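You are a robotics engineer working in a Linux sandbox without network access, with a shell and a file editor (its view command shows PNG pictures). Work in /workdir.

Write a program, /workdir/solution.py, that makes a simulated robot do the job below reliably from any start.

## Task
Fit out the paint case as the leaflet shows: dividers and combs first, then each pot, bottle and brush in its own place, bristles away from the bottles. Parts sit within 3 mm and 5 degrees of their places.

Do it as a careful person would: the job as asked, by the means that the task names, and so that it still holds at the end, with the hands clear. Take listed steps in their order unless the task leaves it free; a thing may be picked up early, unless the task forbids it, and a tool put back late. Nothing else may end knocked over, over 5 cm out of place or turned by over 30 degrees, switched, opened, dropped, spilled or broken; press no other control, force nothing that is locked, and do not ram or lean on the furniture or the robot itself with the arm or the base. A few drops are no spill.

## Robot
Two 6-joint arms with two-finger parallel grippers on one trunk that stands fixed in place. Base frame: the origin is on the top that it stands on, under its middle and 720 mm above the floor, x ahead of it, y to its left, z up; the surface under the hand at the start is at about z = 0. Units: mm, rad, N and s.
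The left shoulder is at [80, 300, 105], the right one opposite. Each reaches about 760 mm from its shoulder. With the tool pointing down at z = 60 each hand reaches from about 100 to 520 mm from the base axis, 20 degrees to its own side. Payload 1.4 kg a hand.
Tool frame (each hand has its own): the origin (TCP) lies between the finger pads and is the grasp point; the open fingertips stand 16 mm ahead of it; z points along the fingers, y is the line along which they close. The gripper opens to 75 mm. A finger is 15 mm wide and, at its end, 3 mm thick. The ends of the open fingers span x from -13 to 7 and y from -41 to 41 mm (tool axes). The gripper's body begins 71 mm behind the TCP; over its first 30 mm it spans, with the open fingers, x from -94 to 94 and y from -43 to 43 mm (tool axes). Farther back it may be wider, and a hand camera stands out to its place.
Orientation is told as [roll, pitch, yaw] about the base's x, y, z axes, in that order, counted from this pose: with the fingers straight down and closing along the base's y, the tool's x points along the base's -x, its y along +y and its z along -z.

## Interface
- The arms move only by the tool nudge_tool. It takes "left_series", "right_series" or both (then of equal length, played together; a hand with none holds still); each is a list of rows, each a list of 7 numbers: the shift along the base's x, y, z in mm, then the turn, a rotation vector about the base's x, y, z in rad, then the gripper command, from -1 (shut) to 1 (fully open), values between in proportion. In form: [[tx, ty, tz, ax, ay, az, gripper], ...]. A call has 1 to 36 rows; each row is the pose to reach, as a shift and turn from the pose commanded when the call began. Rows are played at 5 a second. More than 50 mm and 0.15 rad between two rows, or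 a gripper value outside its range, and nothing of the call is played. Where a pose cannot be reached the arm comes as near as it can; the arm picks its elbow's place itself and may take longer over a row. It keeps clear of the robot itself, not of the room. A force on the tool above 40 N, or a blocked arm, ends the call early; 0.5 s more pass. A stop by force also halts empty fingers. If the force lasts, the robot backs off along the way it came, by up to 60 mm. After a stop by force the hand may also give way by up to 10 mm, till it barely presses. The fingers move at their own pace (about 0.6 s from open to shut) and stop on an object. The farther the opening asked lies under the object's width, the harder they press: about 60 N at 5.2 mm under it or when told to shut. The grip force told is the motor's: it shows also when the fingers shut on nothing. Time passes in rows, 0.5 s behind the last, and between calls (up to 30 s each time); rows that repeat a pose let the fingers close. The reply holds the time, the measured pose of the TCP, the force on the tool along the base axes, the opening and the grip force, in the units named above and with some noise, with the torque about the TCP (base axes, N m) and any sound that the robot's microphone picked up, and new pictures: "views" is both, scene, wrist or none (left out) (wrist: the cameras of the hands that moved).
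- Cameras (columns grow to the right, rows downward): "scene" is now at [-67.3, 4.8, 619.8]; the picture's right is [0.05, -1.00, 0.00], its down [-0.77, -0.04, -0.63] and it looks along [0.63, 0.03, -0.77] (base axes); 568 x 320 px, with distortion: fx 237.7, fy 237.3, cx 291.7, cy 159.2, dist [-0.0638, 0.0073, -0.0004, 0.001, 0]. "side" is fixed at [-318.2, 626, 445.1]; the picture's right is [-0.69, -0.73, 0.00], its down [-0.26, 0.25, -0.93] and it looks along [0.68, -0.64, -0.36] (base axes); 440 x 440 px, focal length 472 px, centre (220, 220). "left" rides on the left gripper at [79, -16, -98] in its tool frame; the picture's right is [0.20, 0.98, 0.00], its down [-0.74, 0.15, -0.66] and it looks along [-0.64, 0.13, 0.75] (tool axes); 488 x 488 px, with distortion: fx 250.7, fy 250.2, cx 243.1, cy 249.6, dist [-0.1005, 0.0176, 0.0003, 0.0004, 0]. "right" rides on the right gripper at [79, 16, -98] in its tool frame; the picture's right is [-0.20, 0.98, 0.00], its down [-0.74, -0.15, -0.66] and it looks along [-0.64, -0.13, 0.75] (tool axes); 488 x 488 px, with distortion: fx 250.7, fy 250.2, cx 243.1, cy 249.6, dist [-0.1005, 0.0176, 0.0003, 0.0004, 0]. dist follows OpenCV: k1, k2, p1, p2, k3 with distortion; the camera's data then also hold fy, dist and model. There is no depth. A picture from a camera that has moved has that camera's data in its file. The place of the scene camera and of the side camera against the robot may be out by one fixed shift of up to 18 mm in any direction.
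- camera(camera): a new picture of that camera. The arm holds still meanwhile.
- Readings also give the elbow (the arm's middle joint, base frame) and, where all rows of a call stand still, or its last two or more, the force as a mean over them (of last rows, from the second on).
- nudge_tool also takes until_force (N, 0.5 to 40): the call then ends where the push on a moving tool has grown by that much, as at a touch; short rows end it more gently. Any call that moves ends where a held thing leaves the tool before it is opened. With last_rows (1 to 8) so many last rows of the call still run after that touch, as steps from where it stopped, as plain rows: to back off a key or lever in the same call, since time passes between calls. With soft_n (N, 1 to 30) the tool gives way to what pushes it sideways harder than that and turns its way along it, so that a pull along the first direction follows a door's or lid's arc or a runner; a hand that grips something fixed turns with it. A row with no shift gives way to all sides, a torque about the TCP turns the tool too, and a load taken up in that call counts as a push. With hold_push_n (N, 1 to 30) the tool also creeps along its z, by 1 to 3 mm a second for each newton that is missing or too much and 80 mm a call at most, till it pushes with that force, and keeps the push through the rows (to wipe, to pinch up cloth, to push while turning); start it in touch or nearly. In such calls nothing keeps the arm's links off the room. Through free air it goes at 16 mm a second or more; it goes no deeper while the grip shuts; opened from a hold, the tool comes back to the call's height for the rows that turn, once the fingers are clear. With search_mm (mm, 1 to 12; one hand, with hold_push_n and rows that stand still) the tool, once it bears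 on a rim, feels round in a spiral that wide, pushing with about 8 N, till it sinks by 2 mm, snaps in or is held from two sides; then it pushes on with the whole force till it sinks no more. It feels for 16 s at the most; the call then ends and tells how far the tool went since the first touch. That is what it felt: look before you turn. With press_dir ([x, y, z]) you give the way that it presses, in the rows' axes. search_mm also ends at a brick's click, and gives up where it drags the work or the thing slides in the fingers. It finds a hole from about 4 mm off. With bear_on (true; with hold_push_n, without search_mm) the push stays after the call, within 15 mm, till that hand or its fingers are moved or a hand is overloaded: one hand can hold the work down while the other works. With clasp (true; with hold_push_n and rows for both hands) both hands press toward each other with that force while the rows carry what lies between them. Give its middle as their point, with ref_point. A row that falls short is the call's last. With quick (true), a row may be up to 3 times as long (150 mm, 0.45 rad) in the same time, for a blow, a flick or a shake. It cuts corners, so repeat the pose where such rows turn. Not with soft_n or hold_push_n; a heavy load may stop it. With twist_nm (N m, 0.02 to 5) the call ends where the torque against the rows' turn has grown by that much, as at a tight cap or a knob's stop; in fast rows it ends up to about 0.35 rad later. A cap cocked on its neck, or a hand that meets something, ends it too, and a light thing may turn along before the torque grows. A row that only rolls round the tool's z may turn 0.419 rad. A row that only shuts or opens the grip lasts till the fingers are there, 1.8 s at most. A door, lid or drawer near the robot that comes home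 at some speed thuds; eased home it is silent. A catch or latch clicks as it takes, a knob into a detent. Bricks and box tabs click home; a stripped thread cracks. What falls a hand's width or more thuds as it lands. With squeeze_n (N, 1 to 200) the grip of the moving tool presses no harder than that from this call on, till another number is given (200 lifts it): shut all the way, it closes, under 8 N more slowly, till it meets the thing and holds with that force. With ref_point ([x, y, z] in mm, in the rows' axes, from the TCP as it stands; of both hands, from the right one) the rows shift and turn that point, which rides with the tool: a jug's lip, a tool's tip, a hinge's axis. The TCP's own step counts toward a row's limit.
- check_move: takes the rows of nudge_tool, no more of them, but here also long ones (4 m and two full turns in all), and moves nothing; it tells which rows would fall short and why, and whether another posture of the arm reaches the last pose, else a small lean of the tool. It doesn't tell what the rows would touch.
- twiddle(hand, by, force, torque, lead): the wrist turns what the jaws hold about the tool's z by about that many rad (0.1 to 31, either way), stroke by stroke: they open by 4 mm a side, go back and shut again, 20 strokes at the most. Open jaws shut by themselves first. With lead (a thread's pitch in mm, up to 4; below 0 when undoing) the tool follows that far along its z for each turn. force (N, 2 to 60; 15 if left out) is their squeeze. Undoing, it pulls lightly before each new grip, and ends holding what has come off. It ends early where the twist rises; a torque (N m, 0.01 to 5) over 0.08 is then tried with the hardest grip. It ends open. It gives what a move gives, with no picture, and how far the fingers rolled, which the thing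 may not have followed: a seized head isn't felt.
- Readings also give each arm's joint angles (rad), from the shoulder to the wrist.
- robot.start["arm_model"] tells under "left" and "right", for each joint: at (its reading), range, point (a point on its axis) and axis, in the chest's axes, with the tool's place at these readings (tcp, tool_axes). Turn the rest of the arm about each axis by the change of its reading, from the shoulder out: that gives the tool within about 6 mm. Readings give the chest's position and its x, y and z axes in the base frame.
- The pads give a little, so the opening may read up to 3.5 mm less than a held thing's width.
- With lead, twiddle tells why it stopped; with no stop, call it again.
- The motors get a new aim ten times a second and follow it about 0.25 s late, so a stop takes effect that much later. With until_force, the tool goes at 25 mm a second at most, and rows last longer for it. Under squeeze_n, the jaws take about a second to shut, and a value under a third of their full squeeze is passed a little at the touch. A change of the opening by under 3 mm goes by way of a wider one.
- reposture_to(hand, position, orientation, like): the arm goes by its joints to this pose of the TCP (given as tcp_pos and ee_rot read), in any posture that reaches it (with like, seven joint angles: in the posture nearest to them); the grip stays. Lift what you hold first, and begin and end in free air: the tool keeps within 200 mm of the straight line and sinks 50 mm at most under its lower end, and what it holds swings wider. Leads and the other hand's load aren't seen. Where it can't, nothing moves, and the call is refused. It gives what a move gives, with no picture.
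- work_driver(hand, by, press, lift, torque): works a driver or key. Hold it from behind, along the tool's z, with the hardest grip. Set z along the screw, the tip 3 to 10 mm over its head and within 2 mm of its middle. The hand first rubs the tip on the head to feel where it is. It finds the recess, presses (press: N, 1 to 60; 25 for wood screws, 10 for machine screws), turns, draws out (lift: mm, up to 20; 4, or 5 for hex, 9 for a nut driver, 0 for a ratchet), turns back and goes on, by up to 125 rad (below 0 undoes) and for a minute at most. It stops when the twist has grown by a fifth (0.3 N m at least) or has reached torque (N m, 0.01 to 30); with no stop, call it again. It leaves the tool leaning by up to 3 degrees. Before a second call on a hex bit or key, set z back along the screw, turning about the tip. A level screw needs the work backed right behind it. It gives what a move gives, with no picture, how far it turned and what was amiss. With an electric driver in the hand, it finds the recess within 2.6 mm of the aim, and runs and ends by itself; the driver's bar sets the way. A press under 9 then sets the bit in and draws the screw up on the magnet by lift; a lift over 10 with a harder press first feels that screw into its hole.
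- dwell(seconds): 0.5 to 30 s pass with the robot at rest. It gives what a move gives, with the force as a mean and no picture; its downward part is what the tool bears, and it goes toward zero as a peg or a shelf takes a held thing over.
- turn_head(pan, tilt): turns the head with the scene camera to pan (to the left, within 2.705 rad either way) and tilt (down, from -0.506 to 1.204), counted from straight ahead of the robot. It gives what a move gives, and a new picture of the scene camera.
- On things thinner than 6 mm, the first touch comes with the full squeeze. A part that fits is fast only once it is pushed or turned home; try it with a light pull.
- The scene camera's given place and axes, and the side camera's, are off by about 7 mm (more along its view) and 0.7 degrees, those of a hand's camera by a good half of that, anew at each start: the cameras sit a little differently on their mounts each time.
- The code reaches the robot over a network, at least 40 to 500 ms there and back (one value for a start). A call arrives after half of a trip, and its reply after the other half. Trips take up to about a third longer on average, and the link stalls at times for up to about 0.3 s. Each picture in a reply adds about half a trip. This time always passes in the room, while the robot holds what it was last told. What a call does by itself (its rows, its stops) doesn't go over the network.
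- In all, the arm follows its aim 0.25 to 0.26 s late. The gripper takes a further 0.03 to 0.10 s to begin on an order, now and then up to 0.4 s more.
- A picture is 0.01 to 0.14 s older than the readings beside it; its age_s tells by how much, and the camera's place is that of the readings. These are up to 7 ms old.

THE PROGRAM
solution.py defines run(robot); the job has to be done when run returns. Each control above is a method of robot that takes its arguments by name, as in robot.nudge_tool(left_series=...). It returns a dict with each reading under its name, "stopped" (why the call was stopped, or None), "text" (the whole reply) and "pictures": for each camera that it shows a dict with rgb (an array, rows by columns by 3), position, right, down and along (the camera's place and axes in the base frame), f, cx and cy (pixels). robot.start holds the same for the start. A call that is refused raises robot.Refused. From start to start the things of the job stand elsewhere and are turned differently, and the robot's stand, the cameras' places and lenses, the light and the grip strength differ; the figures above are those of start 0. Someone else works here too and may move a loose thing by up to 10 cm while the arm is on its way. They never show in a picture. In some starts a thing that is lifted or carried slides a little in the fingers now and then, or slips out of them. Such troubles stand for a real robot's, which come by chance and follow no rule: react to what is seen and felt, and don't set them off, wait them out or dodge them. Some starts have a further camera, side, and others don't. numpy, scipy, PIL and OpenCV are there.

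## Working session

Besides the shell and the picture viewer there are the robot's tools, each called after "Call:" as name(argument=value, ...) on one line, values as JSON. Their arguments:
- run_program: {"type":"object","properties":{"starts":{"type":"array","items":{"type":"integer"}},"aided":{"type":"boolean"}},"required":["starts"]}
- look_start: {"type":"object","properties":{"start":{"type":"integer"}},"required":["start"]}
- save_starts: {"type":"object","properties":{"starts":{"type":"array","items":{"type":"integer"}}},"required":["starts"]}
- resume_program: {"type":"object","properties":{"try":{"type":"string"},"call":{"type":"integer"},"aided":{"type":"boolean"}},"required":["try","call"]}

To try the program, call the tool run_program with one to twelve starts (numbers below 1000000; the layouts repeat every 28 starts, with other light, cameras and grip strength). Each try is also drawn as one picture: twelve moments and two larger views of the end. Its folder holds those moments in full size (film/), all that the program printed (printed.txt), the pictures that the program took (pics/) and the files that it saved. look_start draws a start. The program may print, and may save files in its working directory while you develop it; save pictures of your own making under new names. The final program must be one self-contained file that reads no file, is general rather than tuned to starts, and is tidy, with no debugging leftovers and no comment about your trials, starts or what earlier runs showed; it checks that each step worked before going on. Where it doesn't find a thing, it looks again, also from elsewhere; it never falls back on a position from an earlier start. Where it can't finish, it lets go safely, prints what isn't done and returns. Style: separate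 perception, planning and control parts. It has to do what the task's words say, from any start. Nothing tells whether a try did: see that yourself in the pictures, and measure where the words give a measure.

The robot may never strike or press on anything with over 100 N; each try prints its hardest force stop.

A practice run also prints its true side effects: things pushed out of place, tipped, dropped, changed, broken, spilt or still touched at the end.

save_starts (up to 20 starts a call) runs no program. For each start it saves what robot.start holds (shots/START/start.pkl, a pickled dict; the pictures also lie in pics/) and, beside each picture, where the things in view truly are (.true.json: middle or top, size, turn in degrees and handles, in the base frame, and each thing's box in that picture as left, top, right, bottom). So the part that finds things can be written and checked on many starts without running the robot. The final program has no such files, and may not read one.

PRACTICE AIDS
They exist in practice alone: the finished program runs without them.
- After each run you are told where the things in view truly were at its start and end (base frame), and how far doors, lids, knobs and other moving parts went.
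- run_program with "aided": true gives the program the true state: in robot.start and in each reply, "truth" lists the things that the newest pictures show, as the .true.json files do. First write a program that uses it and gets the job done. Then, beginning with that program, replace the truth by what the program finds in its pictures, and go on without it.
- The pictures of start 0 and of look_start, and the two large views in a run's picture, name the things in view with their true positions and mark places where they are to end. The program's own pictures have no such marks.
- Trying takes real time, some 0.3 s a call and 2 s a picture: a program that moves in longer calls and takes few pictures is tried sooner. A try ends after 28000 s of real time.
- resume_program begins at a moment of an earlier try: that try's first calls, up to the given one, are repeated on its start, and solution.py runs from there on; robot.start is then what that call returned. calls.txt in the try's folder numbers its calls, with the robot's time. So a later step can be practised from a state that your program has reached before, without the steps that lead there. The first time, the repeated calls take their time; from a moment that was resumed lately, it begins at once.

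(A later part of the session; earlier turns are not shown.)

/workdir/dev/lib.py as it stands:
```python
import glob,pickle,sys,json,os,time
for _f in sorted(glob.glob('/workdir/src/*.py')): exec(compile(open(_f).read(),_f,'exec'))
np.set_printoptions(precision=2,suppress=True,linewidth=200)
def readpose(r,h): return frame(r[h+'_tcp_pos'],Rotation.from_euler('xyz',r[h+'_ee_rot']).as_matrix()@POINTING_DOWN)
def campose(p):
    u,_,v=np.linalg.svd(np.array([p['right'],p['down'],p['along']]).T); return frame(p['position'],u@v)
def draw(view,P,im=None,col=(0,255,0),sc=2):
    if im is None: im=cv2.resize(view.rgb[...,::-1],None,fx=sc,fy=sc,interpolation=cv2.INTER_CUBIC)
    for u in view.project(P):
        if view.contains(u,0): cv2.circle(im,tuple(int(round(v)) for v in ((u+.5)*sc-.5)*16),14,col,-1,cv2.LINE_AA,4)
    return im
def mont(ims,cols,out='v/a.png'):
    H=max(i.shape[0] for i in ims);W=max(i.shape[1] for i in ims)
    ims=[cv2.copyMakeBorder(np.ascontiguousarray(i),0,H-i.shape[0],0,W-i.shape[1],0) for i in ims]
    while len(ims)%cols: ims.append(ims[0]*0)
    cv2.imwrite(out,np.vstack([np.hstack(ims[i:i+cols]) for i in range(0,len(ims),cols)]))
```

```bash
cd /workdir && head -c 28000 src/80*
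```

```text
# =============================================================================
# The job
# =============================================================================

ATTEMPTS = 7
GOOD, TOLERABLE = 1.5, 2.2  # mm from the place; a degree of tilt counts as 0.7 mm


def nearest(poses, pose):
    return min(poses, key=lambda other: norm(difference(other, pose) * (1, 1, 1, 100, 100, 100)))


def misfit(error):
    return max(norm(error[:3]), 0.7 * np.degrees(norm(error[3:])))


class Job:
    def __init__(self, robot):
        self.robot, self.world = robot, World()
        self.arms = [Arm(robot, hand) for hand in HANDS]
        self.arms[0].other, self.arms[1].other = self.arms[::-1]

    # ---- getting about

    def load_of(self, arm):
        return next(iter(self.world.contents(arm)), None)

    def move(self, arm, q):
        """Takes an arm to a posture by a clear way. Only one arm is out over the table at a time."""
        if q is not PARKED:
            self.park(arm.other)
        load = self.load_of(arm)
        route = plan_route(Room(self.world, arm, arm.opening, load, load and load.seat), q)
        if route is None:
            raise Trouble(f"there is no clear way for the {arm.hand} arm")
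        arm.travel(route)

    def park(self, arm):
        if norm(arm.q - PARKED) < 0.2:
            return
        if self.world.case.known:
            self.move(arm, PARKED)
        else:
            arm.travel([np.r_[q, TUCKED[1:]] for q in (arm.q[0], -1.6)] + [PARKED])

    def withdraw(self, arm):
        """Takes a hand, with what it still holds, up and out of the work."""
        load = self.load_of(arm)
        if load and arm.width < load.width - 3.6:
            self.note_drop(load)
        elif load:
            height = RIM + 15 - apply(load.pose, load.bulk)[:, 2].min()
            if height > 0:
                arm.work(raised(arm.pose, height), pace=6)
        if not self.load_of(arm) and arm.pose[2, 3] < 110:
            arm.open_to(max(arm.opening, 20))
            arm.back_off(LOOK_BACK)

    def note_drop(self, part):
        """A part that has left the fingers is likeliest in its place, where it came from, or under the hand."""
        print(f"The {part.name} slipped out of the fingers.")
        below = levelled(part.pose, part.rest)
        for holder, seat in ((self.world.case, part.place), part.origin, (None, below)):
            part.holder, part.seat, part.sure = holder, seat, False
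            if norm(difference(part.pose, below)[:2]) < 25:
                break

    # ---- getting to know the table and the arms

    def survey(self):
        """Looks for the missing things with the head's camera, with the arms out of its sight."""
        for arm in self.arms:
            self.park(arm)
        for pan, tilt in ((0, 1.0), (0.5, 0.95), (-0.5, 0.95)):
            if self.world.missing():
                picture = self.robot.turn_head(pan=pan, tilt=tilt)["pictures"]["scene"]
                view = View(picture, camera_pose(picture))
                for shape in (TRUNK, *(arm_shape(arm.q, arm.hand) for arm in self.arms)):
                    view.cover(shape, SAME)
                self.world.survey(view)

    def views_of(self, points, count, distance=220):
        """Views of some points from well above, from the free hand that is best placed."""
        arms = [arm for arm in self.arms if not self.load_of(arm)]
        arm = min(arms, key=lambda arm: abs(norm(points.mean(0) - arm.base) - 300) + 20 * min(1, -arm.q[0]))
        for q in viewpoints(self.world, arm, points, count, distance):
            arm.opening = FULL_OPENING
            self.move(arm, q)
            yield arm.look()

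    def sweep(self, first=(300, 0)):
        """Looks for the missing things with the hands' cameras, patch by patch, outward from a point."""
        right, left = self.world.area[1]
        for patch in sorted(grid((150, 400), np.arange(right + 120, left, 190)), key=lambda patch: norm(patch - first)):
            if self.world.missing():
                for view in self.views_of(grid(*(np.linspace(*about(middle, 200), 4) for middle in patch), [10]), 1):
                    self.world.survey(view, close=True)

    def calibrate(self, arm, doubt):
        world, case = self.world, self.world.case
        for _ in range(3):
            shots, sightings = [], []
            for q in viewpoints(world, arm, apply(case.pose, CASE.edge_points[::20]), 6, 230):
                self.move(arm, q)
                shots.append((arm.picture(), arm.q))
            arm.calibration.mount = mount = fit_mount([picture for picture, _ in shots], FULL_OPENING, arm.hand)
            for picture, q in shots:
                tool = arm.calibration.tool(q)
                view = View(picture, tool @ mount, [(gripper_shape(FULL_OPENING), tool)])
                sighting = locate(view, CASE, case.pose, (20, 20, 15, 0.05, 0.05, 0.05))
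                if sighting.edges > 0.7:
                    sightings.append((q, inverse(view.pose) @ sighting.pose))
            while len(sightings) >= 4:
                pose, misfits = arm.calibration.learn(sightings, case.pose, doubt)
                note("calibrated", arm.hand, len(sightings), misfits, arm.calibration.offsets * 57, difference(case.pose, pose)[[0, 1, 5]])
                if misfits.max() < 5:
                    world.correct(pose)
                    case.sure = True
                    return
                del sightings[misfits.argmax()]
            self.park(arm)
            arm.calibration, doubt = Calibration(arm.hand), (15, 15, 0.02)
            case.seat = None
            self.survey()
            if not case.known:
                break
        raise Trouble(f"the {arm.hand} hand's camera doesn't find the case")

    def prepare(self):
        """Finds the case, learns the arms' errors on it, and sees all other things from close by."""
        world = self.world
        for search in (self.survey, self.survey, self.sweep):
            if not world.case.known:
                search()
        if not world.case.known:
            raise Trouble("the case is nowhere to be seen")
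        if not world.leaflet.known:
            world.leaflet.put(planar(*world.case.pose[:2, 3]) @ planar(115, -30))
        first, second = self.arms if world.case.pose[1, 3] > 0 else self.arms[::-1]
        self.calibrate(second, (15, 15, 0.02))
        self.calibrate(first, (2, 2, 0.005))
        checkpoint("calibrated")
        others = [thing for thing in world.standing() if thing not in (world.case, world.leaflet)]
        for thing in sorted(others, key=lambda thing: norm(thing.pose[:3, 3] - first.base) if thing.known else np.inf):
            try:
                self.find(thing)
            except Trouble as trouble:
                print(f"For now, {trouble}.")

    # ---- looking

    def sight(self, view, thing, widely=False):
        """Finds a thing that rests on the table, with what it holds, in a view from a hand."""
        world = self.world
        shape, fixed = world.assembly(thing), view.blinds
        view.blinds = fixed + world.solids(other for other in world.things
                                           if thing in (other, other.holder) or not (other.holder or other).sure)
        sighting = locate(view, shape, *at_rest(thing, thing.pose))
        if convincing(sighting) and not thing.sure and world.clashes(thing, sighting.pose):
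            sighting = NOTHING
        if widely or not convincing(sighting):
            sighting = best_of([sighting, world.seek(view, thing, [about(middle, 300) for middle in thing.pose[:2, 3]])])
        view.blinds = fixed
        if convincing(sighting):
            thing.put(nearest(turned(thing, [sighting.pose]), thing.pose))
        return convincing(sighting)

    def locate_held(self, view, part, pose, doubt):
        """The sighting of a part in its holder."""
        fixed, holder = view.blinds, part.holder
        view.blinds = fixed + [(self.world.assembly(holder, part), holder.pose)]
        sighting = locate(view, part.shape, pose, doubt)
        view.blinds = fixed
        return sighting

    def sight_held_by(self, view, part):
        """Finds a part in its holder, whose pose the view has just shown."""
        for doubt in (IN_PLACE if part.holder is self.world.case else IN_SLOT, NEAR_PLACE):
            sighting = self.locate_held(view, part, part.pose, doubt)
            if convincing(sighting):
                part.put(sighting.pose, part.holder)
                return True
        return False

    def sight_in_hand(self, view, part):
        """Finds the part between the fingers, where it may have slid. The colours behind it would mislead."""
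        sighting = locate(view, part.shape, part.pose, IN_HAND, tint=0)
        if sighting.pose is not None and misfit(difference(part.pose, sighting.pose)) > 2.8:
            again = [locate(view, part.shape, pose, doubt, tint=0)
                     for pose, doubt in ((part.pose, AS_GRIPPED), (part.pose, IN_HAND), (sighting.pose, IN_HAND))]
            sighting = max([sighting, *again], key=lambda sighting: sighting.edges)
        if sighting.edges > 0.6:
            part.put(sighting.pose, part.holder)
        return sighting.edges > 0.6

    def look_over(self, thing):
        """Looks from well above for a thing near where it should be."""
        world = self.world
        corners = np.vstack(world.assembly(thing).corner_sets)
        for view in self.views_of(apply(thing.pose, corners[thinned(len(corners), 40)]), 3):
            held = thing.holder and self.sight(view, thing.holder) and self.sight_held_by(view, thing)
            if held or self.sight(view, thing, widely=True):
                if thing is world.brush_rack:
                    world.sort_brushes(view)
                thing.sure = True
                return True
        return False

    def find(self, thing):
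        """Makes sure of a thing: looks for it near where it should be, and then all over the table."""
        before, thing.sure = (thing.holder, thing.seat), False
        if thing.known and self.look_over(thing):
            return
        sweep = functools.partial(self.sweep, thing.pose[:2, 3]) if thing.known else self.sweep
        for search in (self.survey, self.survey, sweep):
            self.world.forget(thing)
            search()
            if thing.known and self.look_over(thing):
                return
        thing.holder, thing.seat = before
        self.world.decoys.clear()
        raise Impasse(f"the {thing.name} is nowhere to be seen")

    # ---- picking up and setting down

    def face(self, part):
        """Brings a hand before the part and sees it from there. Gives the plan for its move."""
        world = self.world
        for _ in range(8):
            for thing in (part.holder, part):
                if thing and not thing.sure:
                    self.find(thing)
            base = part.holder or part
            plan = MovePlanner(world, self.arms, part).best()
            note("plan", part.name, plan.arm and plan.arm.hand, plan.cost, plan.relay, plan.arm and difference(SAME, plan.grip @ frame(rotation=POINTING_DOWN)))
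            if plan.arm is None:
                base.sure = False
                raise Impasse(f"the {part.name} is out of reach")
            arm = plan.arm
            arm.opening = part.opening
            self.move(arm, arm.joints(backed_off(plan.source @ plan.grip, LOOK_BACK)))
            view = arm.look()
            if not self.sight(view, base):
                base.sure = False
            elif part.holder and not self.sight_held_by(view, part):
                part.sure = False
            else:
                source = nearest(turned(part, [part.pose]), plan.source)
                if norm(difference(source, plan.source) * (1, 1, 1, 50, 50, 50)) < 14:
                    if arm.admits(source @ plan.grip):
                        return plan._replace(source=source)
                    note("not admitted", arm.q)
                    arm.snags.append(arm.q)
        raise Trouble(f"the {part.name} can't be made out")

    def pick(self, part):
        plan = self.face(part)
        arm, tool = plan.arm, plan.source @ plan.grip
        tips = apply(tool, np.vstack(gripper_shape(part.opening).corner_sets))
        above_foot = tips[:, 2].min() - apply(part.pose, part.bulk)[:, 2].min()
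        if above_foot < 7 and not part.holder:
            arm.settle(backed_off(tool, 45), raised(tool, 7))
            arm.lower(tool, most=8 if above_foot < 2.5 else 2)
        else:
            arm.settle(backed_off(tool, 45), tool)
        note("at grip", difference(tool, arm.pose) * DEG)
        arm.open_to(0)
        note("width", arm.width, difference(tool, arm.pose) * DEG)
        if not -3.6 < arm.width - part.width < 2:
            arm.open_to(min(part.opening + max(0, arm.width - part.width), FULL_OPENING))
            raise Trouble(f"the {part.name} wasn't gripped")
        seat = inverse(arm.pose) @ plan.source
        part.origin, part.grip = (part.holder, part.seat), plan.grip
        part.holder, part.seat = arm, frame(seat[:3, 3] - (apply(seat, plan.grip[:3, 3]) @ Y) * Y, plan.grip[:3, :3].T)
        if not plan.relay:
            part.place = nearest(turned(part, [part.place]), inverse(self.world.case.pose) @ plan.target)
        arm.glide(raised(arm.pose, LIFT))
        return plan

    def let_go(self, part, pose, holder):
        arm = part.holder
        arm.open_to(0.25 * part.width + 0.75 * part.opening)
        part.put(pose, holder)
        arm.back_off(LOOK_BACK)

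    def set_down(self, part, pose):
        """Brings a held part to rest on the table."""
        if pose is None:
            raise Trouble(f"there is no room to set the {part.name} down")
        arm = part.holder
        self.move(arm, arm.joints(raised(pose @ inverse(part.seat), LIFT)))
        self.sight_in_hand(arm.look(), part)
        tool = pose @ inverse(part.seat)
        arm.settle(raised(tool, 8), within=(4, 4, 4))
        arm.lower(tool, most=17)
        self.let_go(part, frame((*part.pose[:2, 3], pose[2, 3]), pose[:3, :3]), None)

    # ---- fitting

    def holding(self, part, pose):
        """The tool's pose that gives the held part a pose in the case."""
        return self.world.case.pose @ pose @ inverse(part.seat)

    def line_up(self, part):
        """Holds the part over its place, and sees both in one picture."""
        arm, case, height = part.holder, self.world.case, 0
        for _ in range(4):
            hover = raised(over(part, part.place), height)
            expected = self.holding(part, hover)
            self.move(arm, arm.joints(expected))
            view = arm.look()
            in_hand, case.sure = self.sight_in_hand(view, part), self.sight(view, case)
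            if not (in_hand and case.sure):
                height = 30 - height
            elif norm(difference(expected, self.holding(part, hover))[:3]) < 10:
                return
        raise Trouble(f"the {part.name} can't be lined up with its place")

    def follow(self, part):
        """Sees whether a long part has turned in the fingers, as it does without force where an end is blocked."""
        view, case, seat = part.holder.look(), self.world.case, part.seat
        view.blinds.append((CASE, case.pose))
        if self.sight_in_hand(view, part) and norm(rotvec(part.seat @ inverse(seat))) < 0.02:
            part.seat = seat

    def insert(self, part):
        arm, case = part.holder, self.world.case
        first, *steps = way_in(part, part.place, side_of(arm, case.pose @ part.place))
        start, aside = first.poses[0], planar(*part.trim)
        arm.settle(*(self.holding(part, aside @ pose) for pose in (raised(start, 10), start)), within=(1.3, 1.3, 3), tries=4)
        note("  over", apply(inverse(case.pose) @ part.pose, first.mark) - apply(start, first.mark))
        for step in steps:
            goal = step.poses[-1]
            for shift in (SAME, *step.shifts):
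                poses = step.poses if shift is SAME else (start, *step.poses)
                arm.work(*(self.holding(part, shift @ aside @ pose) for pose in poses))
                if part.kind == "long":
                    self.follow(part)
                miss = apply(inverse(case.pose) @ part.pose, step.mark) - apply(goal, step.mark)
                note("  step", [s is step for s in steps].index(True), miss, "slack", step.slack, difference(case.pose @ goal, part.pose)[3:] * 57)
                if miss[2] < step.slack:
                    start, aside = goal, between(SAME, shift, 0.6) @ aside
                    break
            else:
                raise Trouble(f"the {part.name} doesn't go in")
        home = self.holding(part, planar(*part.trim) @ part.place if part.loose else aside @ part.place)
        if part.loose:
            arm.settle(raised(home, 1.2), within=(0.9, 1.1, 3) if part.round else (4, 0.7, 3.5), tries=7)
        else:
            arm.lower(home)
        height = arm.pose[2, 3] - home[2, 3]
        note("  home", height, difference(case.pose @ part.place, part.pose) * DEG)
        if height > 6:
            raise Trouble(f"the {part.name} sticks")

    # ---- checking

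    def measure(self, view, part):
        """The motion from a part's place to where a view of the case shows it, or None."""
        case = self.world.case
        if not self.sight_held_by(view, part):
            return None
        middle = frame(part.shape.middle)
        error = difference(part.place @ middle, part.seat @ middle)
        if part.loose and abs(error[2]) < 4 and misfit(error) < 7:
            seated = self.locate_held(view, part, case.pose @ part.place, SEATED)
            if seated.edges > 0.5:
                error = difference(part.place @ middle, inverse(case.pose) @ seated.pose @ middle)
        note("  measured", part.name, error * DEG)
        return error

    def view_from_aside(self, arm):
        """A view from a hand that has just let go, from beside where it stands."""
        room, aside = Room(self.world, arm, arm.opening), np.sign(CAMERA_MOUNT[arm.hand][1, 3])
        for shift in (45 * aside, -75 * aside):
            q = arm.calibration.joints(arm.pose @ frame((0, shift, -10)))
            if strain(q) < np.inf and room.at(q) > 12:
                self.move(arm, q)
                break
        return arm.look()

    def inspect(self, part, views=()):
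        """Sees whether a part sits in its place. While that is in doubt, more views are taken."""
        case, errors = self.world.case, []
        part.fitted = False
        for view in itertools.chain(views, self.views_of(apply(case.pose @ part.place, part.bulk), 3, 170)):
            error = self.measure(view, part) if self.sight(view, case) else None
            if error is not None:
                errors.append(error)
                if misfit(np.median(errors, 0)) < GOOD or len(errors) == 3:
                    break
        if not errors:
            part.sure = False
            raise Trouble(f"the {part.name} doesn't show in its place")
        error = np.median(errors, 0)
        note("inspected", part.name, error * DEG)
        if misfit(error) > TOLERABLE:
            if part.loose and misfit(error) < 6:
                part.trim = np.clip(part.trim - 0.4 * error[:2] * (part.round, 1), -3, 3)
            raise Trouble(f"the {part.name} isn't in its place")
        part.seat, part.fitted = part.place, True

    def review(self):
        """Looks over the whole case, and once more at each part that may have been disturbed."""
        case = self.world.case
        errors = {part: [] for part in self.world.parts if part.fitted and part.loose}
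        for view in self.views_of(apply(case.pose, CASE.edge_points[::20]), 2, 200):
            for part in errors if self.sight(view, case) else ():
                error, part.seat = self.measure(view, part), part.place
                errors[part] += [] if error is None else [error]
        return [part for part, seen in errors.items() if not seen or misfit(np.mean(seen, 0)) > TOLERABLE]

    # ---- the order of work

    def reconsider(self, part):
        """Chooses anew how to stand at the place of a held part; where no stance will do, sets the part down."""
        arm = part.holder
        target = MovePlanner(self.world, [arm], part).fitting(arm, part.grip)[1]
        if target is None:
            self.set_down(part, plan_setting_down(self.world, part))
        else:
            part.place = inverse(self.world.case.pose) @ target

    def attempt(self, part):
        """One try at fitting a part, from wherever it is."""
        world = self.world
        if not world.case.sure:
            self.find(world.case)
        if part.holder is world.case and part.fitted:
            return self.inspect(part)
        if part.holder in self.arms:
            self.reconsider(part)
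        for _ in range(5):
            if part.holder not in self.arms:
                places = world.free_places(part)
                part.place = nearest(places, part.place) if part.holder is world.case else places[0]
                plan = self.pick(part)
                if plan.relay:
                    self.set_down(part, plan.target)
        arm = part.holder
        if arm not in self.arms:
            raise Trouble(f"the {part.name} can't be brought within reach of its place")
        self.line_up(part)
        checkpoint("lined up " + part.name)
        self.insert(part)
        self.let_go(part, world.case.pose @ part.place, world.case)
        self.inspect(part, [self.view_from_aside(arm)])

    def recover(self, regrip):
        """Clears up after a failed try: the hands come out of the work, and may set down what they hold."""
        for arm in self.arms:
            self.withdraw(arm)
        for part in self.world.parts:
            if part.holder in self.arms and regrip:
                self.set_down(part, plan_setting_down(self.world, part))

    def fit(self, part):
        """Fits a part, in several tries if need be. Some of the later ones begin with a new grip."""
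        troubles = []
        while len(troubles) < ATTEMPTS and sum(isinstance(trouble, Impasse) for trouble in troubles) < 2:
            try:
                if troubles:
                    self.recover(regrip=len(troubles) in (2, 4, 6))
                self.attempt(part)
                break
            except Trouble as trouble:
                troubles.append(trouble)
                print(f"Try {len(troubles)}: {trouble}.")
                note("TROUBLE", part.name, trouble)
                for arm in self.arms if part.holder is not self.world.case else ():
                    arm.snags.append(arm.q)
        else:
            part.fitted = False
            self.recover(regrip=True)
        for arm in self.arms:
            arm.snags.clear()
        checkpoint("done " + part.name)

    def work(self):
        """Goes through the leaflet's steps. A step is only begun when the one before is complete."""
        for kinds in (["long"], ["short", "comb"], ["pot", "bottle", "brush"]):
            parts = [part for part in self.world.parts if part.kind in kinds]
            for part in parts * 3:
                if not part.fitted:
                    self.fit(part)
            if not all(part.fitted for part in parts):
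                return
        for part in self.review():
            self.fit(part)

    def finish(self):
        """Sets down what is still held, takes the hands clear, and tells how things stand."""
        for step in (lambda: self.recover(regrip=True), *(lambda arm=arm: self.park(arm) for arm in self.arms)):
            try:
                step()
            except Trouble as trouble:
                print(f"At the end, {trouble}.")
        undone = [part.name for part in self.world.parts if not part.fitted]
        print(f"Not done: {', '.join(undone)}." if undone else "The paint case is fitted out.")
```

```bash
cd /workdir && tail -c +28001 src/80*; cat src/90*; cat dev/hooks.py dev/e2.py dev/build.sh
```

```text
def run(robot):
    job = Job(robot)
    try:
        job.prepare()
        job.work()
    except (Trouble, robot.Refused) as trouble:
        print(f"Giving up: {trouble}.")
    job.finish()


# ---------------------------------------------------------------- development hooks
import pickle, time, traceback, os
np.set_printoptions(precision=2, suppress=True, linewidth=220)
LOGF = open('log.txt', 'w') if not globals().get('OFFLINE') else None
CALLS = [0]; REPLIES = []; T0 = time.time(); JOB = [None]
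DEG = np.array([1, 1, 1, 57.3, 57.3, 57.3])
def note(*a):
    print(CALLS[0], *['%.2f' % x if isinstance(x, float) else x for x in a], file=LOGF, flush=True)
class Spy:
    def __init__(s, robot): s._r = robot; s.start = robot.start; s.Refused = robot.Refused; s._keep('start', {}, robot.start)
    def _keep(s, name, kw, r):
        r = dict(r); r['pictures'] = {k: {a: b for a, b in p.items() if a != 'rgb'} for k, p in r.get('pictures', {}).items()}
        REPLIES.append((CALLS[0], name, kw, r))
    def __getattr__(s, name):
        def call(**kw):
            t = time.time(); r = getattr(s._r, name)(**kw); CALLS[0] += 1; r['wall'] = time.time() - t; s._keep(name, kw, r)
            if r.get('stopped') or 'out of reach' in r['text'] or 'sound' in r['text'].lower(): note('!!', name, r.get('stopped'), [l for l in r['text'].split('\n') if 'reach' in l or 'sound' in l.lower()])
            return r
        return call
def state_of(job):
    ident = lambda h: None if h is None else getattr(h, 'name', None) or h.hand
    plain = lambda o, skip: {k: v for k, v in vars(o).items() if k not in skip}
    return dict(call=CALLS[0], area=job.world.area, nextdoor=[P for _, P in job.world.bounds[2:]], things={t.name: (ident(t.holder), plain(t, ('holder', 'origin', 'shape', 'symmetries', 'bulk', 'places', 'grips', 'mouth', 'width', 'kind', 'round', 'rest', 'turns', 'opening'))) for t in job.world.things},
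                arms={a.hand: (plain(a, ('robot', 'other', 'calibration')), dict(vars(a.calibration))) for a in job.arms})
def checkpoint(tag=''):
    pickle.dump(state_of(JOB[0]), open('state_%d.pkl' % CALLS[0], 'wb')); note('checkpoint', tag, 'wall %.0f' % (time.time() - T0))
    if tag.startswith('done') or tag == 'prepared': dump()
def restore(job, st):
    if isinstance(st, str): st = pickle.load(open(st, 'rb'))
    by = {t.name: t for t in job.world.things} | {a.hand: a for a in job.arms}
    for n, (h, v) in st['things'].items():
        if n in by: vars(by[n]).update(v); by[n].holder = by.get(h)
    for h, (v, c) in st['arms'].items(): vars(by[h]).update(v); vars(by[h].calibration).update(c)
    for p in job.world.parts:
        if p.place is None: p.place = p.places[0]
    CALLS[0] = st['call']
    job.world.area = st.get('area', AREA); job.world.bounds = job.world.bounds[:2] + [(NEXT_DOOR, P) for P in st.get('nextdoor', ())]
    for p in job.world.parts:
        if p.holder in job.arms: p.origin = None, SAME
LOOKS = []
_look = Arm.look
def look(self, *a, **k):
    v = _look(self, *a, **k); LOOKS.append(pickle.loads(pickle.dumps((CALLS[0], self.hand, state_of(JOB[0]))))); return v
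Arm.look = look
FITS = []
_locate = locate
def locate(view, shape, pose, doubt, tint=1.0):
    t = time.process_time(); s = _locate(view, shape, pose, doubt, tint)
    if view.size[0] == view.size[1]:
        names = [t.name for t in JOB[0].world.things if t.shape is (shape.members[0][0] if isinstance(shape, Group) else shape)]
        note('  locate', names[:1], 'none' if s.pose is None else 'e%.2f c%.2f s%.2f sh%.2f' % (s.edges, s.colour, s.score, s.shown),
             '' if s.pose is None else difference(np.eye(4), inverse(pose) @ s.pose) * DEG, '%.1fs' % (time.process_time() - t))
    if s.pose is not None: FITS.append((CALLS[0], s.score, view.project(apply(s.pose, visible_edges(view, shape, s.pose)[0])).astype(np.float32)))
    return s
def dump():
    pickle.dump(dict(replies=REPLIES, looks=LOOKS, fits=FITS), open('log.pkl', 'wb'))
def begin(robot, state=None):
    job = JOB[0] = Job(Spy(robot))
    if state:
        restore(job, '/workdir/runs/' + state)
        reply = job.robot.dwell(seconds=0.5)
        for a in job.arms:
            q = a.q; a.read(reply)
            if np.abs(q - a.q).max() > 0.01: note('resync', a.hand, q - a.q); a.aim = a.aim + a.q - q
    return job
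def run(robot):
    job = begin(robot)
    try:
        job.prepare(); checkpoint('prepared')
        job.work()
    except Exception: traceback.print_exc()
    dump()
    job.finish()
    dump(); print('calls', CALLS[0], 'wall %.0f' % (time.time() - T0))
#!/bin/bash
# dev/build.sh [experiment file]; without one: the final program
cd /workdir
if [ -z "$1" ]; then cat src/*.py | grep -vE '^\s*(note|checkpoint)\(' > solution.py; else cat src/*.py dev/hooks.py "$1" > solution.py; fi
python -c "compile(open('/workdir/solution.py').read(),'s','exec')" && wc -l solution.py
```

```bash
cd /workdir && sed -n 160,200p src/20*; sed -n 1,78p src/30*; cat dev/off.py dev/loose.py dev/multi.py dev/sub.py; ls runs | tail -14
```

```text
            shape, pose = member
            own, along = shape.edges(apply(inverse(pose), eye))
            seen = ~self.hides(eye, apply(pose, own), -1.5 * BEVEL, but=member)
            points.append(apply(pose, own[seen]))
            directions.append(along[seen] @ pose[:3, :3].T)
        return np.vstack(points), np.vstack(directions)

# =============================================================================
# Geometry: the things of the job, and the robot's bulk
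# =============================================================================

ANY = (-200, 200)
RIM, FLOOR, GROOVE_FLOOR, BLOCK_TOP = 44.0, 12.0, 5.0, 30.0
LONG_SLOT = 36.8
CROSS_SLOTS = (90, 45, 0, -45, -90)
GROOVES = (60, -35)
POT_CELLS = {"red": 113.6, "orange": 67.5, "yellow": 22.5, "green": -22.5, "blue": -67.5, "purple": -113.6}
BOTTLE_HOLES = {"brown": -8.1, "oil": -59.1}
BRUSH_NOTCHES = {"black": 3, "blue": -21, "green": -45, "red": -69}


def about(middle, width):
    return middle - width / 2, middle + width / 2


def post(*levels):
    """An upright convex body from (x, y, z, radius) levels."""
    return np.vstack([(x, y, z) + radius * circle(12) for x, y, z, radius in levels])


CASE = Blocks([[(-95, 95), (-145, 145), (0, RIM)]],
              [[(-85, 85), (-88, 135), (FLOOR, 60)], [(17.8, 85), (-135, 135), (FLOOR, 60)],
               [(-85, 85), (-135, 135), (BLOCK_TOP, 60)], [about(LONG_SLOT, 5.8), (-139.4, 139.4), (FLOOR, 60)],
               *[[(17.8, 89.4), about(y, 5.8), (FLOOR, 60)] for y in CROSS_SLOTS],
               *[[(-81.4, 15.4), about(y, 12.8), (GROOVE_FLOOR, 60)] for y in GROOVES]],
              [(x, -111, BLOCK_TOP, 16.6) for x in BOTTLE_HOLES.values()]).painted("red wood")
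LONG_DIVIDER = Blocks([[(-139, 139), (-2.5, 2.5), (0, 30)]],
                      [[about(x, 5.8), ANY, (14.6, 60)] for x in CROSS_SLOTS]).painted("pale wood")
SHORT_DIVIDER = Blocks([[(-33.5, 33.5), (-2.5, 2.5), (0, 30)]],
                       [[about(-18.5, 5.8), ANY, (-9, 15.4)]], spacing=2).painted("pale wood")
COMB = Blocks([[(-48, 48), (-6, 6), (0, 30)]],
              [[about(x, 11), ANY, (21, 60)] for x in (-36, -12, 12, 36)], spacing=2.5).painted("dark wood")
STAND = Blocks([[(-30, 30), (-16, 16), (0, 13.5)]], [[ANY, (-3.4, 3.4), (5, 60)]]).painted("pale wood")
RACK_SLOTS = (72, 36, 0, -36, -72)
RACK = Blocks([[(-32, 32), (-84, 84), (0, 13.5)]],
              [[ANY, about(y, 6.8), (5, 60)] for y in RACK_SLOTS]).painted("wood")
BRUSH_SEATS = [planar(2.9, y, 0, 20) for y in (-54, -18, 18, 54)]
BRUSH_RACK = Blocks([[(-58.3, 41.5), (-68, 68), (0, 5)], *[[about(x, 10), (-68, 68), (0, 20)] for x in (-53.3, 36.5)]],
                    [[ANY, about(seat[1, 3], 10), (15.6, 60)] for seat in BRUSH_SEATS]).painted("wood")


def pot_shape(colour):
    shape = Turned([[(17.2, 0), (18.1, 2.5), (18.1, 41), (17.7, 43)], [(17.7, 43), (17.7, 55.5), (14.8, 56.4)]],
                   [(17.3, 0.4), (17.72, 43.3), (17.8, 55.5), (14.87, 56.45)])
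    shape.twins = list(POT_CELLS)
    return shape.painted(lambda x, y, z: colour if z < 42 or np.hypot(x, y) < 14 else "black" if z > 44 else "")


def bottle_shape(colour, cap):
    shape = Turned([[(15.2, 0), (16.1, 2.5), (16.1, 50), (7.6, 60)], [(10.4, 60), (10.4, 74)]],
                   [(15.4, 0.4), (10.45, 60.2), (10.5, 73.8)])
    return shape.painted(lambda x, y, z: cap if z > 61 else colour if z < 52 else "")


def brush_shape(colour=""):
    """Its axis is x, with the bristles towards +x."""
    neck = {"red": 1.4, "blue": 3.4, "black": 4.1}.get(colour, 2.8)
    shape = Turned([[(1.9, -95), (4.25, -72), (4.3, 49), (neck, 70)], [(neck, 70), (neck + 0.75, 78), (0.55, 95)]],
                   [(1.9, -95), (4.35, 44), (neck, 70)], turn=rot(np.pi / 2 * Y))
    return shape.painted(lambda x, y, z: colour if x < 42 else "pale wood" if 72 < x < 88 else "")


def leaflet_shape():
    """The leaning sheet, with the origin under the middle of its foot."""
    sheet = Blocks([[(0, 1.5), (-210, 210), (0, 297)]], spacing=8).painted("white")
    return Group([(sheet, frame(rotation=rot(0.436 * Y)))])


LEAFLET = leaflet_shape()
LEAFLET_ROOM = Solid([[(x, y, z) for y in (-210, 210) for x, z in ((0, 0), (126, 270), (200, 0), (200, 270))]])

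FINGER_LEVELS = ((15.5, -4, 2.6), (-12, -26, 7.4), (-50, -48, 24), (-62, -52, 26))  # z, far x, thickness
FINGERS = {side: Solid([[(x, side * y, z) for z, far, thick in levels for x in (far, 7) for y in (0, thick)]
                        for levels in (FINGER_LEVELS[:2], FINGER_LEVELS[1:])]) for side in (-1, 1)}
# offline replay helpers
exec(open('dev/lib.py').read())
OFFLINE=True; exec(open('dev/hooks.py').read()); locate=_locate; Arm.look=_look
def note(*a): pass
class Dummy:
    Refused=Exception
    def __init__(s,start): s.start=start
class Run:
    def __init__(s,name):
        s.dir=sorted(glob.glob('/workdir/runs/'+name+'*'),key=len)[0] if not os.path.isdir('/workdir/runs/'+name) else '/workdir/runs/'+name
        s.L=pickle.load(open(s.dir+'/log.pkl','rb')); s.R={c:r for c,n,k,r in s.L['replies']}; s.K={c:(n,k) for c,n,k,r in s.L['replies']}
        s.shots=[c for c,n,kw,r in s.L['replies'] if r['pictures'] and n!='start']
        s.files=sorted((f for f in glob.glob(s.dir+'/pics/*.png') if not f.split('/')[-1].startswith('000_')),key=lambda f:int(f.split('/')[-1].split('_')[0]))[-len(s.shots):]
        s.looks={c:(h,st) for c,h,st in s.L['looks']}
        s.job=Job(Dummy(pickle.load(open('/workdir/shots/0/start.pkl','rb')))); JOB[0]=s.job
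    def picture(s,c):
        p=dict(next(iter(s.R[c]['pictures'].values()))); p['rgb']=np.ascontiguousarray(cv2.imread(s.files[s.shots.index(c)])[...,::-1]); return p
    def at(s,c):
        h,st=s.looks[c]; restore(s.job,pickle.loads(pickle.dumps(st))); arm=s.job.arms[HANDS.index(h)]; arm.picture=lambda: s.picture(c)
        return s.job,arm,arm.look()
    def q(s,c,h):
        while h+'_tcp_pos' not in s.R[c]: c-=1
        return joint_angles(readpose(s.R[c],h),h)
def state(run,tag):
    "the job at the checkpoint with that tag"
    d='/workdir/runs/'+run
    c=[l.split()[0] for l in open(d+'/log.txt') if 'checkpoint '+tag in l][-1]
    job=Job(Dummy(pickle.load(open('/workdir/shots/0/start.pkl','rb')))); JOB[0]=job; restore(job,d+'/state_%s.pkl'%c); return job
def named(job,n): return next(t for t in job.world.things if t.name==n)
def culprit(room,q):
    joints = chain(q, room.arm.hand)[1]
    links = np.vstack([np.linspace(joints[2], joints[3], 5), joints[4]])
    points = np.vstack([apply(room.arm.calibration.tool(q), room.points), links]); radii = np.r_[room.radii, [42.0] * len(links)]
    out=[((points[:,2]-radii).min(),'table',int((points[:,2]-radii).argmin()))]
    names={id(t.shape):t.name for t in JOB[0].world.things}|{id(TRUNK):'trunk',id(WALL):'wall'}
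    for shape,back in room.solids:
        own=shape is SHOULDER[room.arm.hand]
        d=shape.distance(apply(back,points))-radii
        if own: d=d[:-len(links)]
        out.append((d.min(),names.get(id(shape),'own shoulder' if own else 'other arm'),int(d.argmin())))
    d,n,i=min(out); return '%.1f %s %s'%(d,n,'cam' if i<4 else 'link' if i>=len(room.points) else room.points[i].round())
# python dev/loose.py run : joint-based residual at home against the measured error, for pots and brushes
import sys,glob,re,numpy as np
np.set_printoptions(precision=1,suppress=True,linewidth=200)
A={'pot':[],'brush':[]}
for d in sorted(glob.glob('/workdir/runs/'+sys.argv[1]+'_*')):
    home=None; trim={}
    for l in open(d+'/log.txt'):
        m=re.match(r'\d+ plan .* (left|right) ',l)
        if m: hand=m[1]
        m=re.match(r'\d+ +home \S+ \[(.*)\]',l)
        if m: home=np.array(m[1].split(),float)
        m=re.match(r'(\d+) inspected (\w+ (pot|brush)) \[(.*)\]',l)
        if m and home is not None:
            e=np.array(m[4].split(),float); A[m[3]].append(np.r_[home[:3],e[:2],e[:2]-home[:2]])
            if len(sys.argv)>2 and np.abs(A[m[3]][-1][5:]).max()>float(sys.argv[2]): print(d[-7:],m[1],m[2],hand,home[:3],e[:2],e[:2]-home[:2])
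            home=None
for k,a in A.items():
    a=np.array(a); print(k,len(a),'home xyz, measured xy, diff xy: mean',a.mean(0),'sd',a.std(0))
# python dev/multi.py scale cols run:call[:x:y:w][p] ...
import sys,subprocess,cv2,numpy as np
ims=[]
for a in sys.argv[3:]:
    run,c=a.split(':',1); subprocess.run(['python','dev/show.py',run,sys.argv[1],'1',c]); im=cv2.imread('v/a.png'); cv2.putText(im,run,(60,16),0,.5,(0,0,255),1); ims.append(im)
cols=int(sys.argv[2]); H=max(i.shape[0] for i in ims);W=max(i.shape[1] for i in ims)
ims=[cv2.copyMakeBorder(i,0,H-i.shape[0],0,W-i.shape[1],0) for i in ims]
while len(ims)%cols: ims.append(ims[0]*0)
cv2.imwrite('/workdir/v/a.png',np.vstack([np.hstack(ims[i:i+cols]) for i in range(0,len(ims),cols)]))
def sub(p,a,b):
    import glob
    p=glob.glob('/workdir/src/'+p+'*')[0]
    s=open(p).read(); assert s.count(a)==1,(p,a,s.count(a)); open(p,'w').write(s.replace(a,b))
def cut(p,a,b,new):
    "replace from the start of a up to the start of b"
    import glob
    p=glob.glob('/workdir/src/'+p+'*')[0]
    s=open(p).read(); assert s.count(a)==1,(p,a,s.count(a)); i=s.index(a); j=len(s) if b is None else s.index(b,i+1); open(p,'w').write(s[:i]+new+s[j:])
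029_start18
030_start23
031_start28
031_start29
031_start30
031_start31
031_start32
031_start33
031_start34
031_start35
031_start36
031_start37
031_start38
031_start39
```

```bash
cd /workdir && cat dev/stat.py dev/truth.py; for s in 28 29 30 31 32 33 34 35 36 37 38 39; do echo "== $s"; grep -E "TROUBLE|!!" runs/031_start$s/log.txt | head -20; done
```

```text
# python dev/stat.py run : per kind, tries per step and inspection errors
import sys,glob,re,collections,numpy as np
np.set_printoptions(precision=1,suppress=True,linewidth=200)
S=collections.defaultdict(list); I=collections.defaultdict(list); H=collections.defaultdict(list)
for d in sorted(glob.glob('/workdir/runs/'+sys.argv[1]+'_*')):
    kind=None; seq=''
    for l in open(d+'/log.txt'):
        m=re.match(r'\d+ checkpoint lined up (.*) wall',l)
        if m: n=m[1]; kind=[k for k in ('long','short','comb','pot','bottle','brush') if k in n][0]; seq=''
        m=re.match(r'\d+ +step (\d)',l)
        if m: seq+=m[1]
        m=re.match(r'\d+ +home (\S+)',l)
        if m: S[kind].append(seq+('!' if float(m[1])>6 else '')); H[kind].append(float(m[1]))
        if "doesn't go in" in l: S[kind].append(seq+'X')
        m=re.match(r'\d+ inspected .* \[(.*)\]',l)
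        if m: I[kind].append([float(x) for x in m[1].split()])
        if 'inspected' in l and 'unseen' in l: S[kind].append('unseen')
for k in S:
    print(k,dict(collections.Counter(S[k]).most_common())); a=np.array(I[k]); print('   home',np.percentile(H[k],[5,50,95]),'insp mean',a.mean(0),'sd',a.std(0),'n>2.6',(np.linalg.norm(a[:,:3],axis=1)>2.6).sum(),'of',len(a))
# truth helpers (aided runs)
def kind_of(n): return next((k for k in ('case','long','short','comb','pot','bottle') if k in n),None)
_W=World()
def true_case(truth):
    "pose of the case, sharpened by the dividers and combs that sit in it"
    c=[t for t in truth if 'case' in t['name']]
    if not c: return None
    c=c[0]; P=planar(*c['centre'][:2],np.radians(c['yaw']+90)); A=[[1,0,0],[0,1,0],[0,0,1/.0175]]; b=[0,0,0]
    for t in truth:
        k=kind_of(t['name'])
        if k in('long','short','comb'):
            p=apply(inverse(P),t['centre']); part=_W.of_kind(k)[0]
            g=min((apply(pl,part.shape.middle) for pl in part.places),key=lambda g:norm(g-p))
            if norm(g-p)<3.5 and abs(g[2]-p[2])<1.2:
                A+=[[.75,0,-.75*g[1]],[0,.75,.75*g[0]]]; b+=list(.75*(p-g)[:2])
    return P@planar(*np.linalg.lstsq(np.array(A,float),np.array(b,float),rcond=None)[0])
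def true_of(truth,part,near):
    key={'long':'long','short':'short','comb':'comb'}.get(part.kind,part.name.split()[0])
    ts=[t for t in truth if key in t['name'] and kind_of(t['name'])==part.kind]
    return min(ts,key=lambda t:norm(np.array(t['centre'])-near)) if ts else None
== 28
== 29
310 TROUBLE red pot the red pot isn't in its place
== 30
280 TROUBLE comb 2 the comb 2 doesn't go in
431 TROUBLE purple pot the purple pot isn't in its place
== 31
154 TROUBLE long divider the long divider doesn't go in
288 TROUBLE short divider 4 the right arm can't reach
625 TROUBLE blue brush the blue brush isn't in its place
718 TROUBLE blue brush the blue brush isn't in its place
== 32
428 TROUBLE blue pot the blue pot can't be made out
501 TROUBLE blue pot the blue pot can't be made out
567 TROUBLE blue pot the blue pot can't be made out
640 TROUBLE purple pot the purple pot isn't in its place
== 33
159 TROUBLE long divider the long divider sticks
376 TROUBLE orange pot the orange pot isn't in its place
== 34
== 35
567 TROUBLE red brush the red brush isn't in its place
== 36
== 37
678 TROUBLE blue brush the blue brush isn't in its place
718 TROUBLE green brush the green brush isn't in its place
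== 38
285 !! nudge_tool stopped in row 16 (right hand): the held thing left the tool; the commanded pose is now the measured one []
285 TROUBLE comb 2 the right arm was stopped: stopped in row 16 (right hand): the held thing left the tool; the commanded pose is now the measured one
288 TROUBLE comb 2 the comb 2 is out of reach
360 TROUBLE comb 2 the comb 2 is nowhere to be seen
371 TROUBLE comb 2 the comb 2 is out of reach
375 TROUBLE comb 2 the comb 2 is out of reach
378 TROUBLE comb 2 the comb 2 is out of reach
381 TROUBLE comb 2 the comb 2 is out of reach
== 39
119 !! nudge_tool stopped in row 13 (right hand): the held thing left the tool; the commanded pose is now the measured one []
119 TROUBLE long divider the right arm was stopped: stopped in row 13 (right hand): the held thing left the tool; the commanded pose is now the measured one
167 TROUBLE long divider the long divider wasn't gripped
246 TROUBLE long divider the long divider is nowhere to be seen
376 TROUBLE long divider the long divider is nowhere to be seen
407 TROUBLE long divider the long divider wasn't gripped
442 TROUBLE long divider the right arm fell short
450 TROUBLE long divider the right arm fell short
458 TROUBLE long divider the right arm fell short
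465 TROUBLE long divider the right arm fell short
475 TROUBLE long divider the long divider wasn't gripped
485 TROUBLE long divider the right arm fell short
493 !! nudge_tool None ['right hand out of reach, approached as far as the arm can: row 4 (row 4: joint 4 at its end (1 is at the shoulder); short by 4.0 mm and 0.105 rad)']
493 TROUBLE long divider the right arm was stopped: out of reach
500 TROUBLE long divider the right arm fell short
521 TROUBLE long divider the right arm fell short
525 !! nudge_tool None ['right hand out of reach, approached as far as the arm can: row 9 (row 9: joint 4 at its end (1 is at the shoulder); short by 4.0 mm and 0.07 rad)']
525 TROUBLE long divider the right arm was stopped: out of reach
531 TROUBLE long divider the right arm fell short
539 TROUBLE long divider the right arm fell short
```

```bash
cd /workdir && grep -l "left the tool" runs/*/log.txt | while read f; do echo $f $(grep -m3 "TROUBLE.*left the tool" $f | cut -c1-40); done; echo; ls runs | sed 's/_start.*//' | uniq -c | tail -22; sed -n 140,160p src/20*; cat dev/lib.py; cat dev/fallen.py dev/right.py dev/e3.py
```

```text
runs/024_start4/log.txt 252 TROUBLE green pot the right arm was
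runs/025_start15/log.txt 300 TROUBLE orange pot the left arm was 310 TROUBLE orange pot the left arm was
runs/027_start18/log.txt 311 TROUBLE red pot the left arm was sto 429 TROUBLE blue pot the left arm was st
runs/027_start20/log.txt 317 TROUBLE orange pot the left arm was
runs/027_start23/log.txt 589 TROUBLE blue pot the right arm was s
runs/028_start18/log.txt 478 TROUBLE blue pot the right arm was s
runs/029_start18/log.txt 449 TROUBLE blue pot the right arm was s
runs/031_start38/log.txt 285 TROUBLE comb 2 the right arm was sto
runs/031_start39/log.txt 119 TROUBLE long divider the right arm w

      1 010
      1 011
      1 012
      1 013
      1 014
      1 015
      1 016
      1 017
      1 018
      1 019
      1 020
      1 021
      1 022
      1 023
     12 024
      3 025
      2 026
     12 027
      1 028
      1 029
      1 030
     12 031
    def __init__(self, members):
        self.members = members
        self.corner_sets = [apply(pose, corners) for shape, pose in members for corners in shape.corner_sets]
        low, high = np.vstack(self.corner_sets).min(0), np.vstack(self.corner_sets).max(0)
        self.middle, self.size, self.radius = (low + high) / 2, high - low, norm(high - low) / 2
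        self.paint, self.twins = {}, ()
        for shape, pose in members:
            for name, points in shape.paint.items():
                self.paint[name] = np.vstack([self.paint.get(name, np.zeros((0, 3))), apply(pose, points)])

    def hides(self, eye, points, grow=-0.05, but=None):
        hidden = np.zeros(len(points), bool)
        for shape, pose in (member for member in self.members if member is not but):
            back = inverse(pose)
            hidden[~hidden] = shape.hides(apply(back, eye), apply(back, points[~hidden]), grow)
        return hidden

    def edges(self, eye):
        points, directions = [], []
        for member in self.members:
            shape, pose = member
import glob,pickle,sys,json,os,time
for _f in sorted(glob.glob('/workdir/src/*.py')): exec(compile(open(_f).read(),_f,'exec'))
np.set_printoptions(precision=2,suppress=True,linewidth=200)
def readpose(r,h): return frame(r[h+'_tcp_pos'],Rotation.from_euler('xyz',r[h+'_ee_rot']).as_matrix()@POINTING_DOWN)
def campose(p):
    u,_,v=np.linalg.svd(np.array([p['right'],p['down'],p['along']]).T); return frame(p['position'],u@v)
def draw(view,P,im=None,col=(0,255,0),sc=2):
    if im is None: im=cv2.resize(view.rgb[...,::-1],None,fx=sc,fy=sc,interpolation=cv2.INTER_CUBIC)
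    for u in view.project(P):
        if view.contains(u,0): cv2.circle(im,tuple(int(round(v)) for v in ((u+.5)*sc-.5)*16),14,col,-1,cv2.LINE_AA,4)
    return im
def mont(ims,cols,out='v/a.png'):
    H=max(i.shape[0] for i in ims);W=max(i.shape[1] for i in ims)
    ims=[cv2.copyMakeBorder(np.ascontiguousarray(i),0,H-i.shape[0],0,W-i.shape[1],0) for i in ims]
    while len(ims)%cols: ims.append(ims[0]*0)
    cv2.imwrite(out,np.vstack([np.hstack(ims[i:i+cols]) for i in range(0,len(ims),cols)]))
exec(open('dev/off.py').read())
ims=[]
for run,name,calls in (('027_start18','blue',(432,435,439,447,450,454,465,468)),('027_start20','orange',(324,328,331,345,348,358,368,371)),('027_start23','blue',(593,597,600,612,616,625,635,639))):
    r=Run(run)
    for c in calls:
        job,arm,view=r.at(c); w=job.world; part=named(job,name+' pot')
        tr=[t for t in r.R[c]['truth'] if t['name']==name+' paint pot'][0]
        view.blinds+=w.solids(o for o in w.things if o is part or not (o.holder or o).sure)
        area=[about(m+d,300) for m,d in zip(tr['centre'][:2],(40,-30))]
        t=time.time(); s=hunt_fallen(view,part.shape,area); t=time.time()-t; u=hunt(view,part.shape,0,24,area)
        if s.pose is None: print(run,c,'none'); continue
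        print(run,c,'d%.0f'%norm(view.eye-tr['centre']),'e%.2f c%.2f s%.2f sh%.2f'%s[1:],apply(s.pose,part.shape.middle)-tr['centre'],'tilt %.0f/%d'%(np.degrees(np.arccos(s.pose[2,2])),tr['tilt']),'az %.0f'%np.degrees(np.arctan2(s.pose[1,2],s.pose[0,2])),'%.1fs'%t,'| upright e%.2f s%.2f'%(u.edges,u.score),flush=True)
        im=draw(view,apply(s.pose,visible_edges(view,part.shape,s.pose)[0]),sc=2); x,y=np.clip((view.project(np.array(tr['centre']))*2).astype(int),110,866); ims.append(im[y-110:y+110,x-110:x+110])
mont(ims,8)
exec(open('dev/off.py').read())
def lean_of(T): return np.degrees(np.arccos(-T[2,2]))
def show(job,part):
    for k in range(5):
        t=time.time(); p=MovePlanner(job.world,job.arms,part).best()
        if p.arm is None: print('   none %.0fs'%(time.time()-t)); return
        g=p.grip; print('   ',p.arm.hand,'%.1f'%p.cost,'relay' if p.relay else 'direct','grip',g[:3,3].round(),'lean %.2f'%np.arctan2(g[0,2],-g[2,2]),'take %.0f leave %.0f'%(lean_of(p.source@g),lean_of(p.target@g)),'to',p.target[:3,3].round(),'up %.1f'%p.target[2,2],'%.0fs'%(time.time()-t),flush=True)
        if not p.relay: return
        part.put(p.target)
if __name__=='__main__':
  for run,name,c in (('027_start18','blue',439),('027_start20','orange',324),('027_start23','blue',593)):
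    r=Run(run); job,arm,view=r.at(c); part=named(job,name+' pot')
    t=time.time(); print(run,job.sight(view,part,True),part.pose[:3,2:].T,time.time()-t); pose=part.pose; show(job,part)
    if name=='orange':
        for n in ('yellow pot','green pot'): o=named(job,n); o.put(job.world.case.pose@o.place,job.world.case)
        part.put(pose); show(job,part)
STATE='027_start23/state_593.pkl'; NAMES=['blue pot','purple pot']
def run(robot):
    job = begin(robot, STATE)
    try:
        for n in NAMES: job.fit(next(p for p in job.world.parts if p.name==n))
    except Exception: traceback.print_exc()
    dump(); print('calls', CALLS[0], 'wall %.0f' % (time.time() - T0))
```

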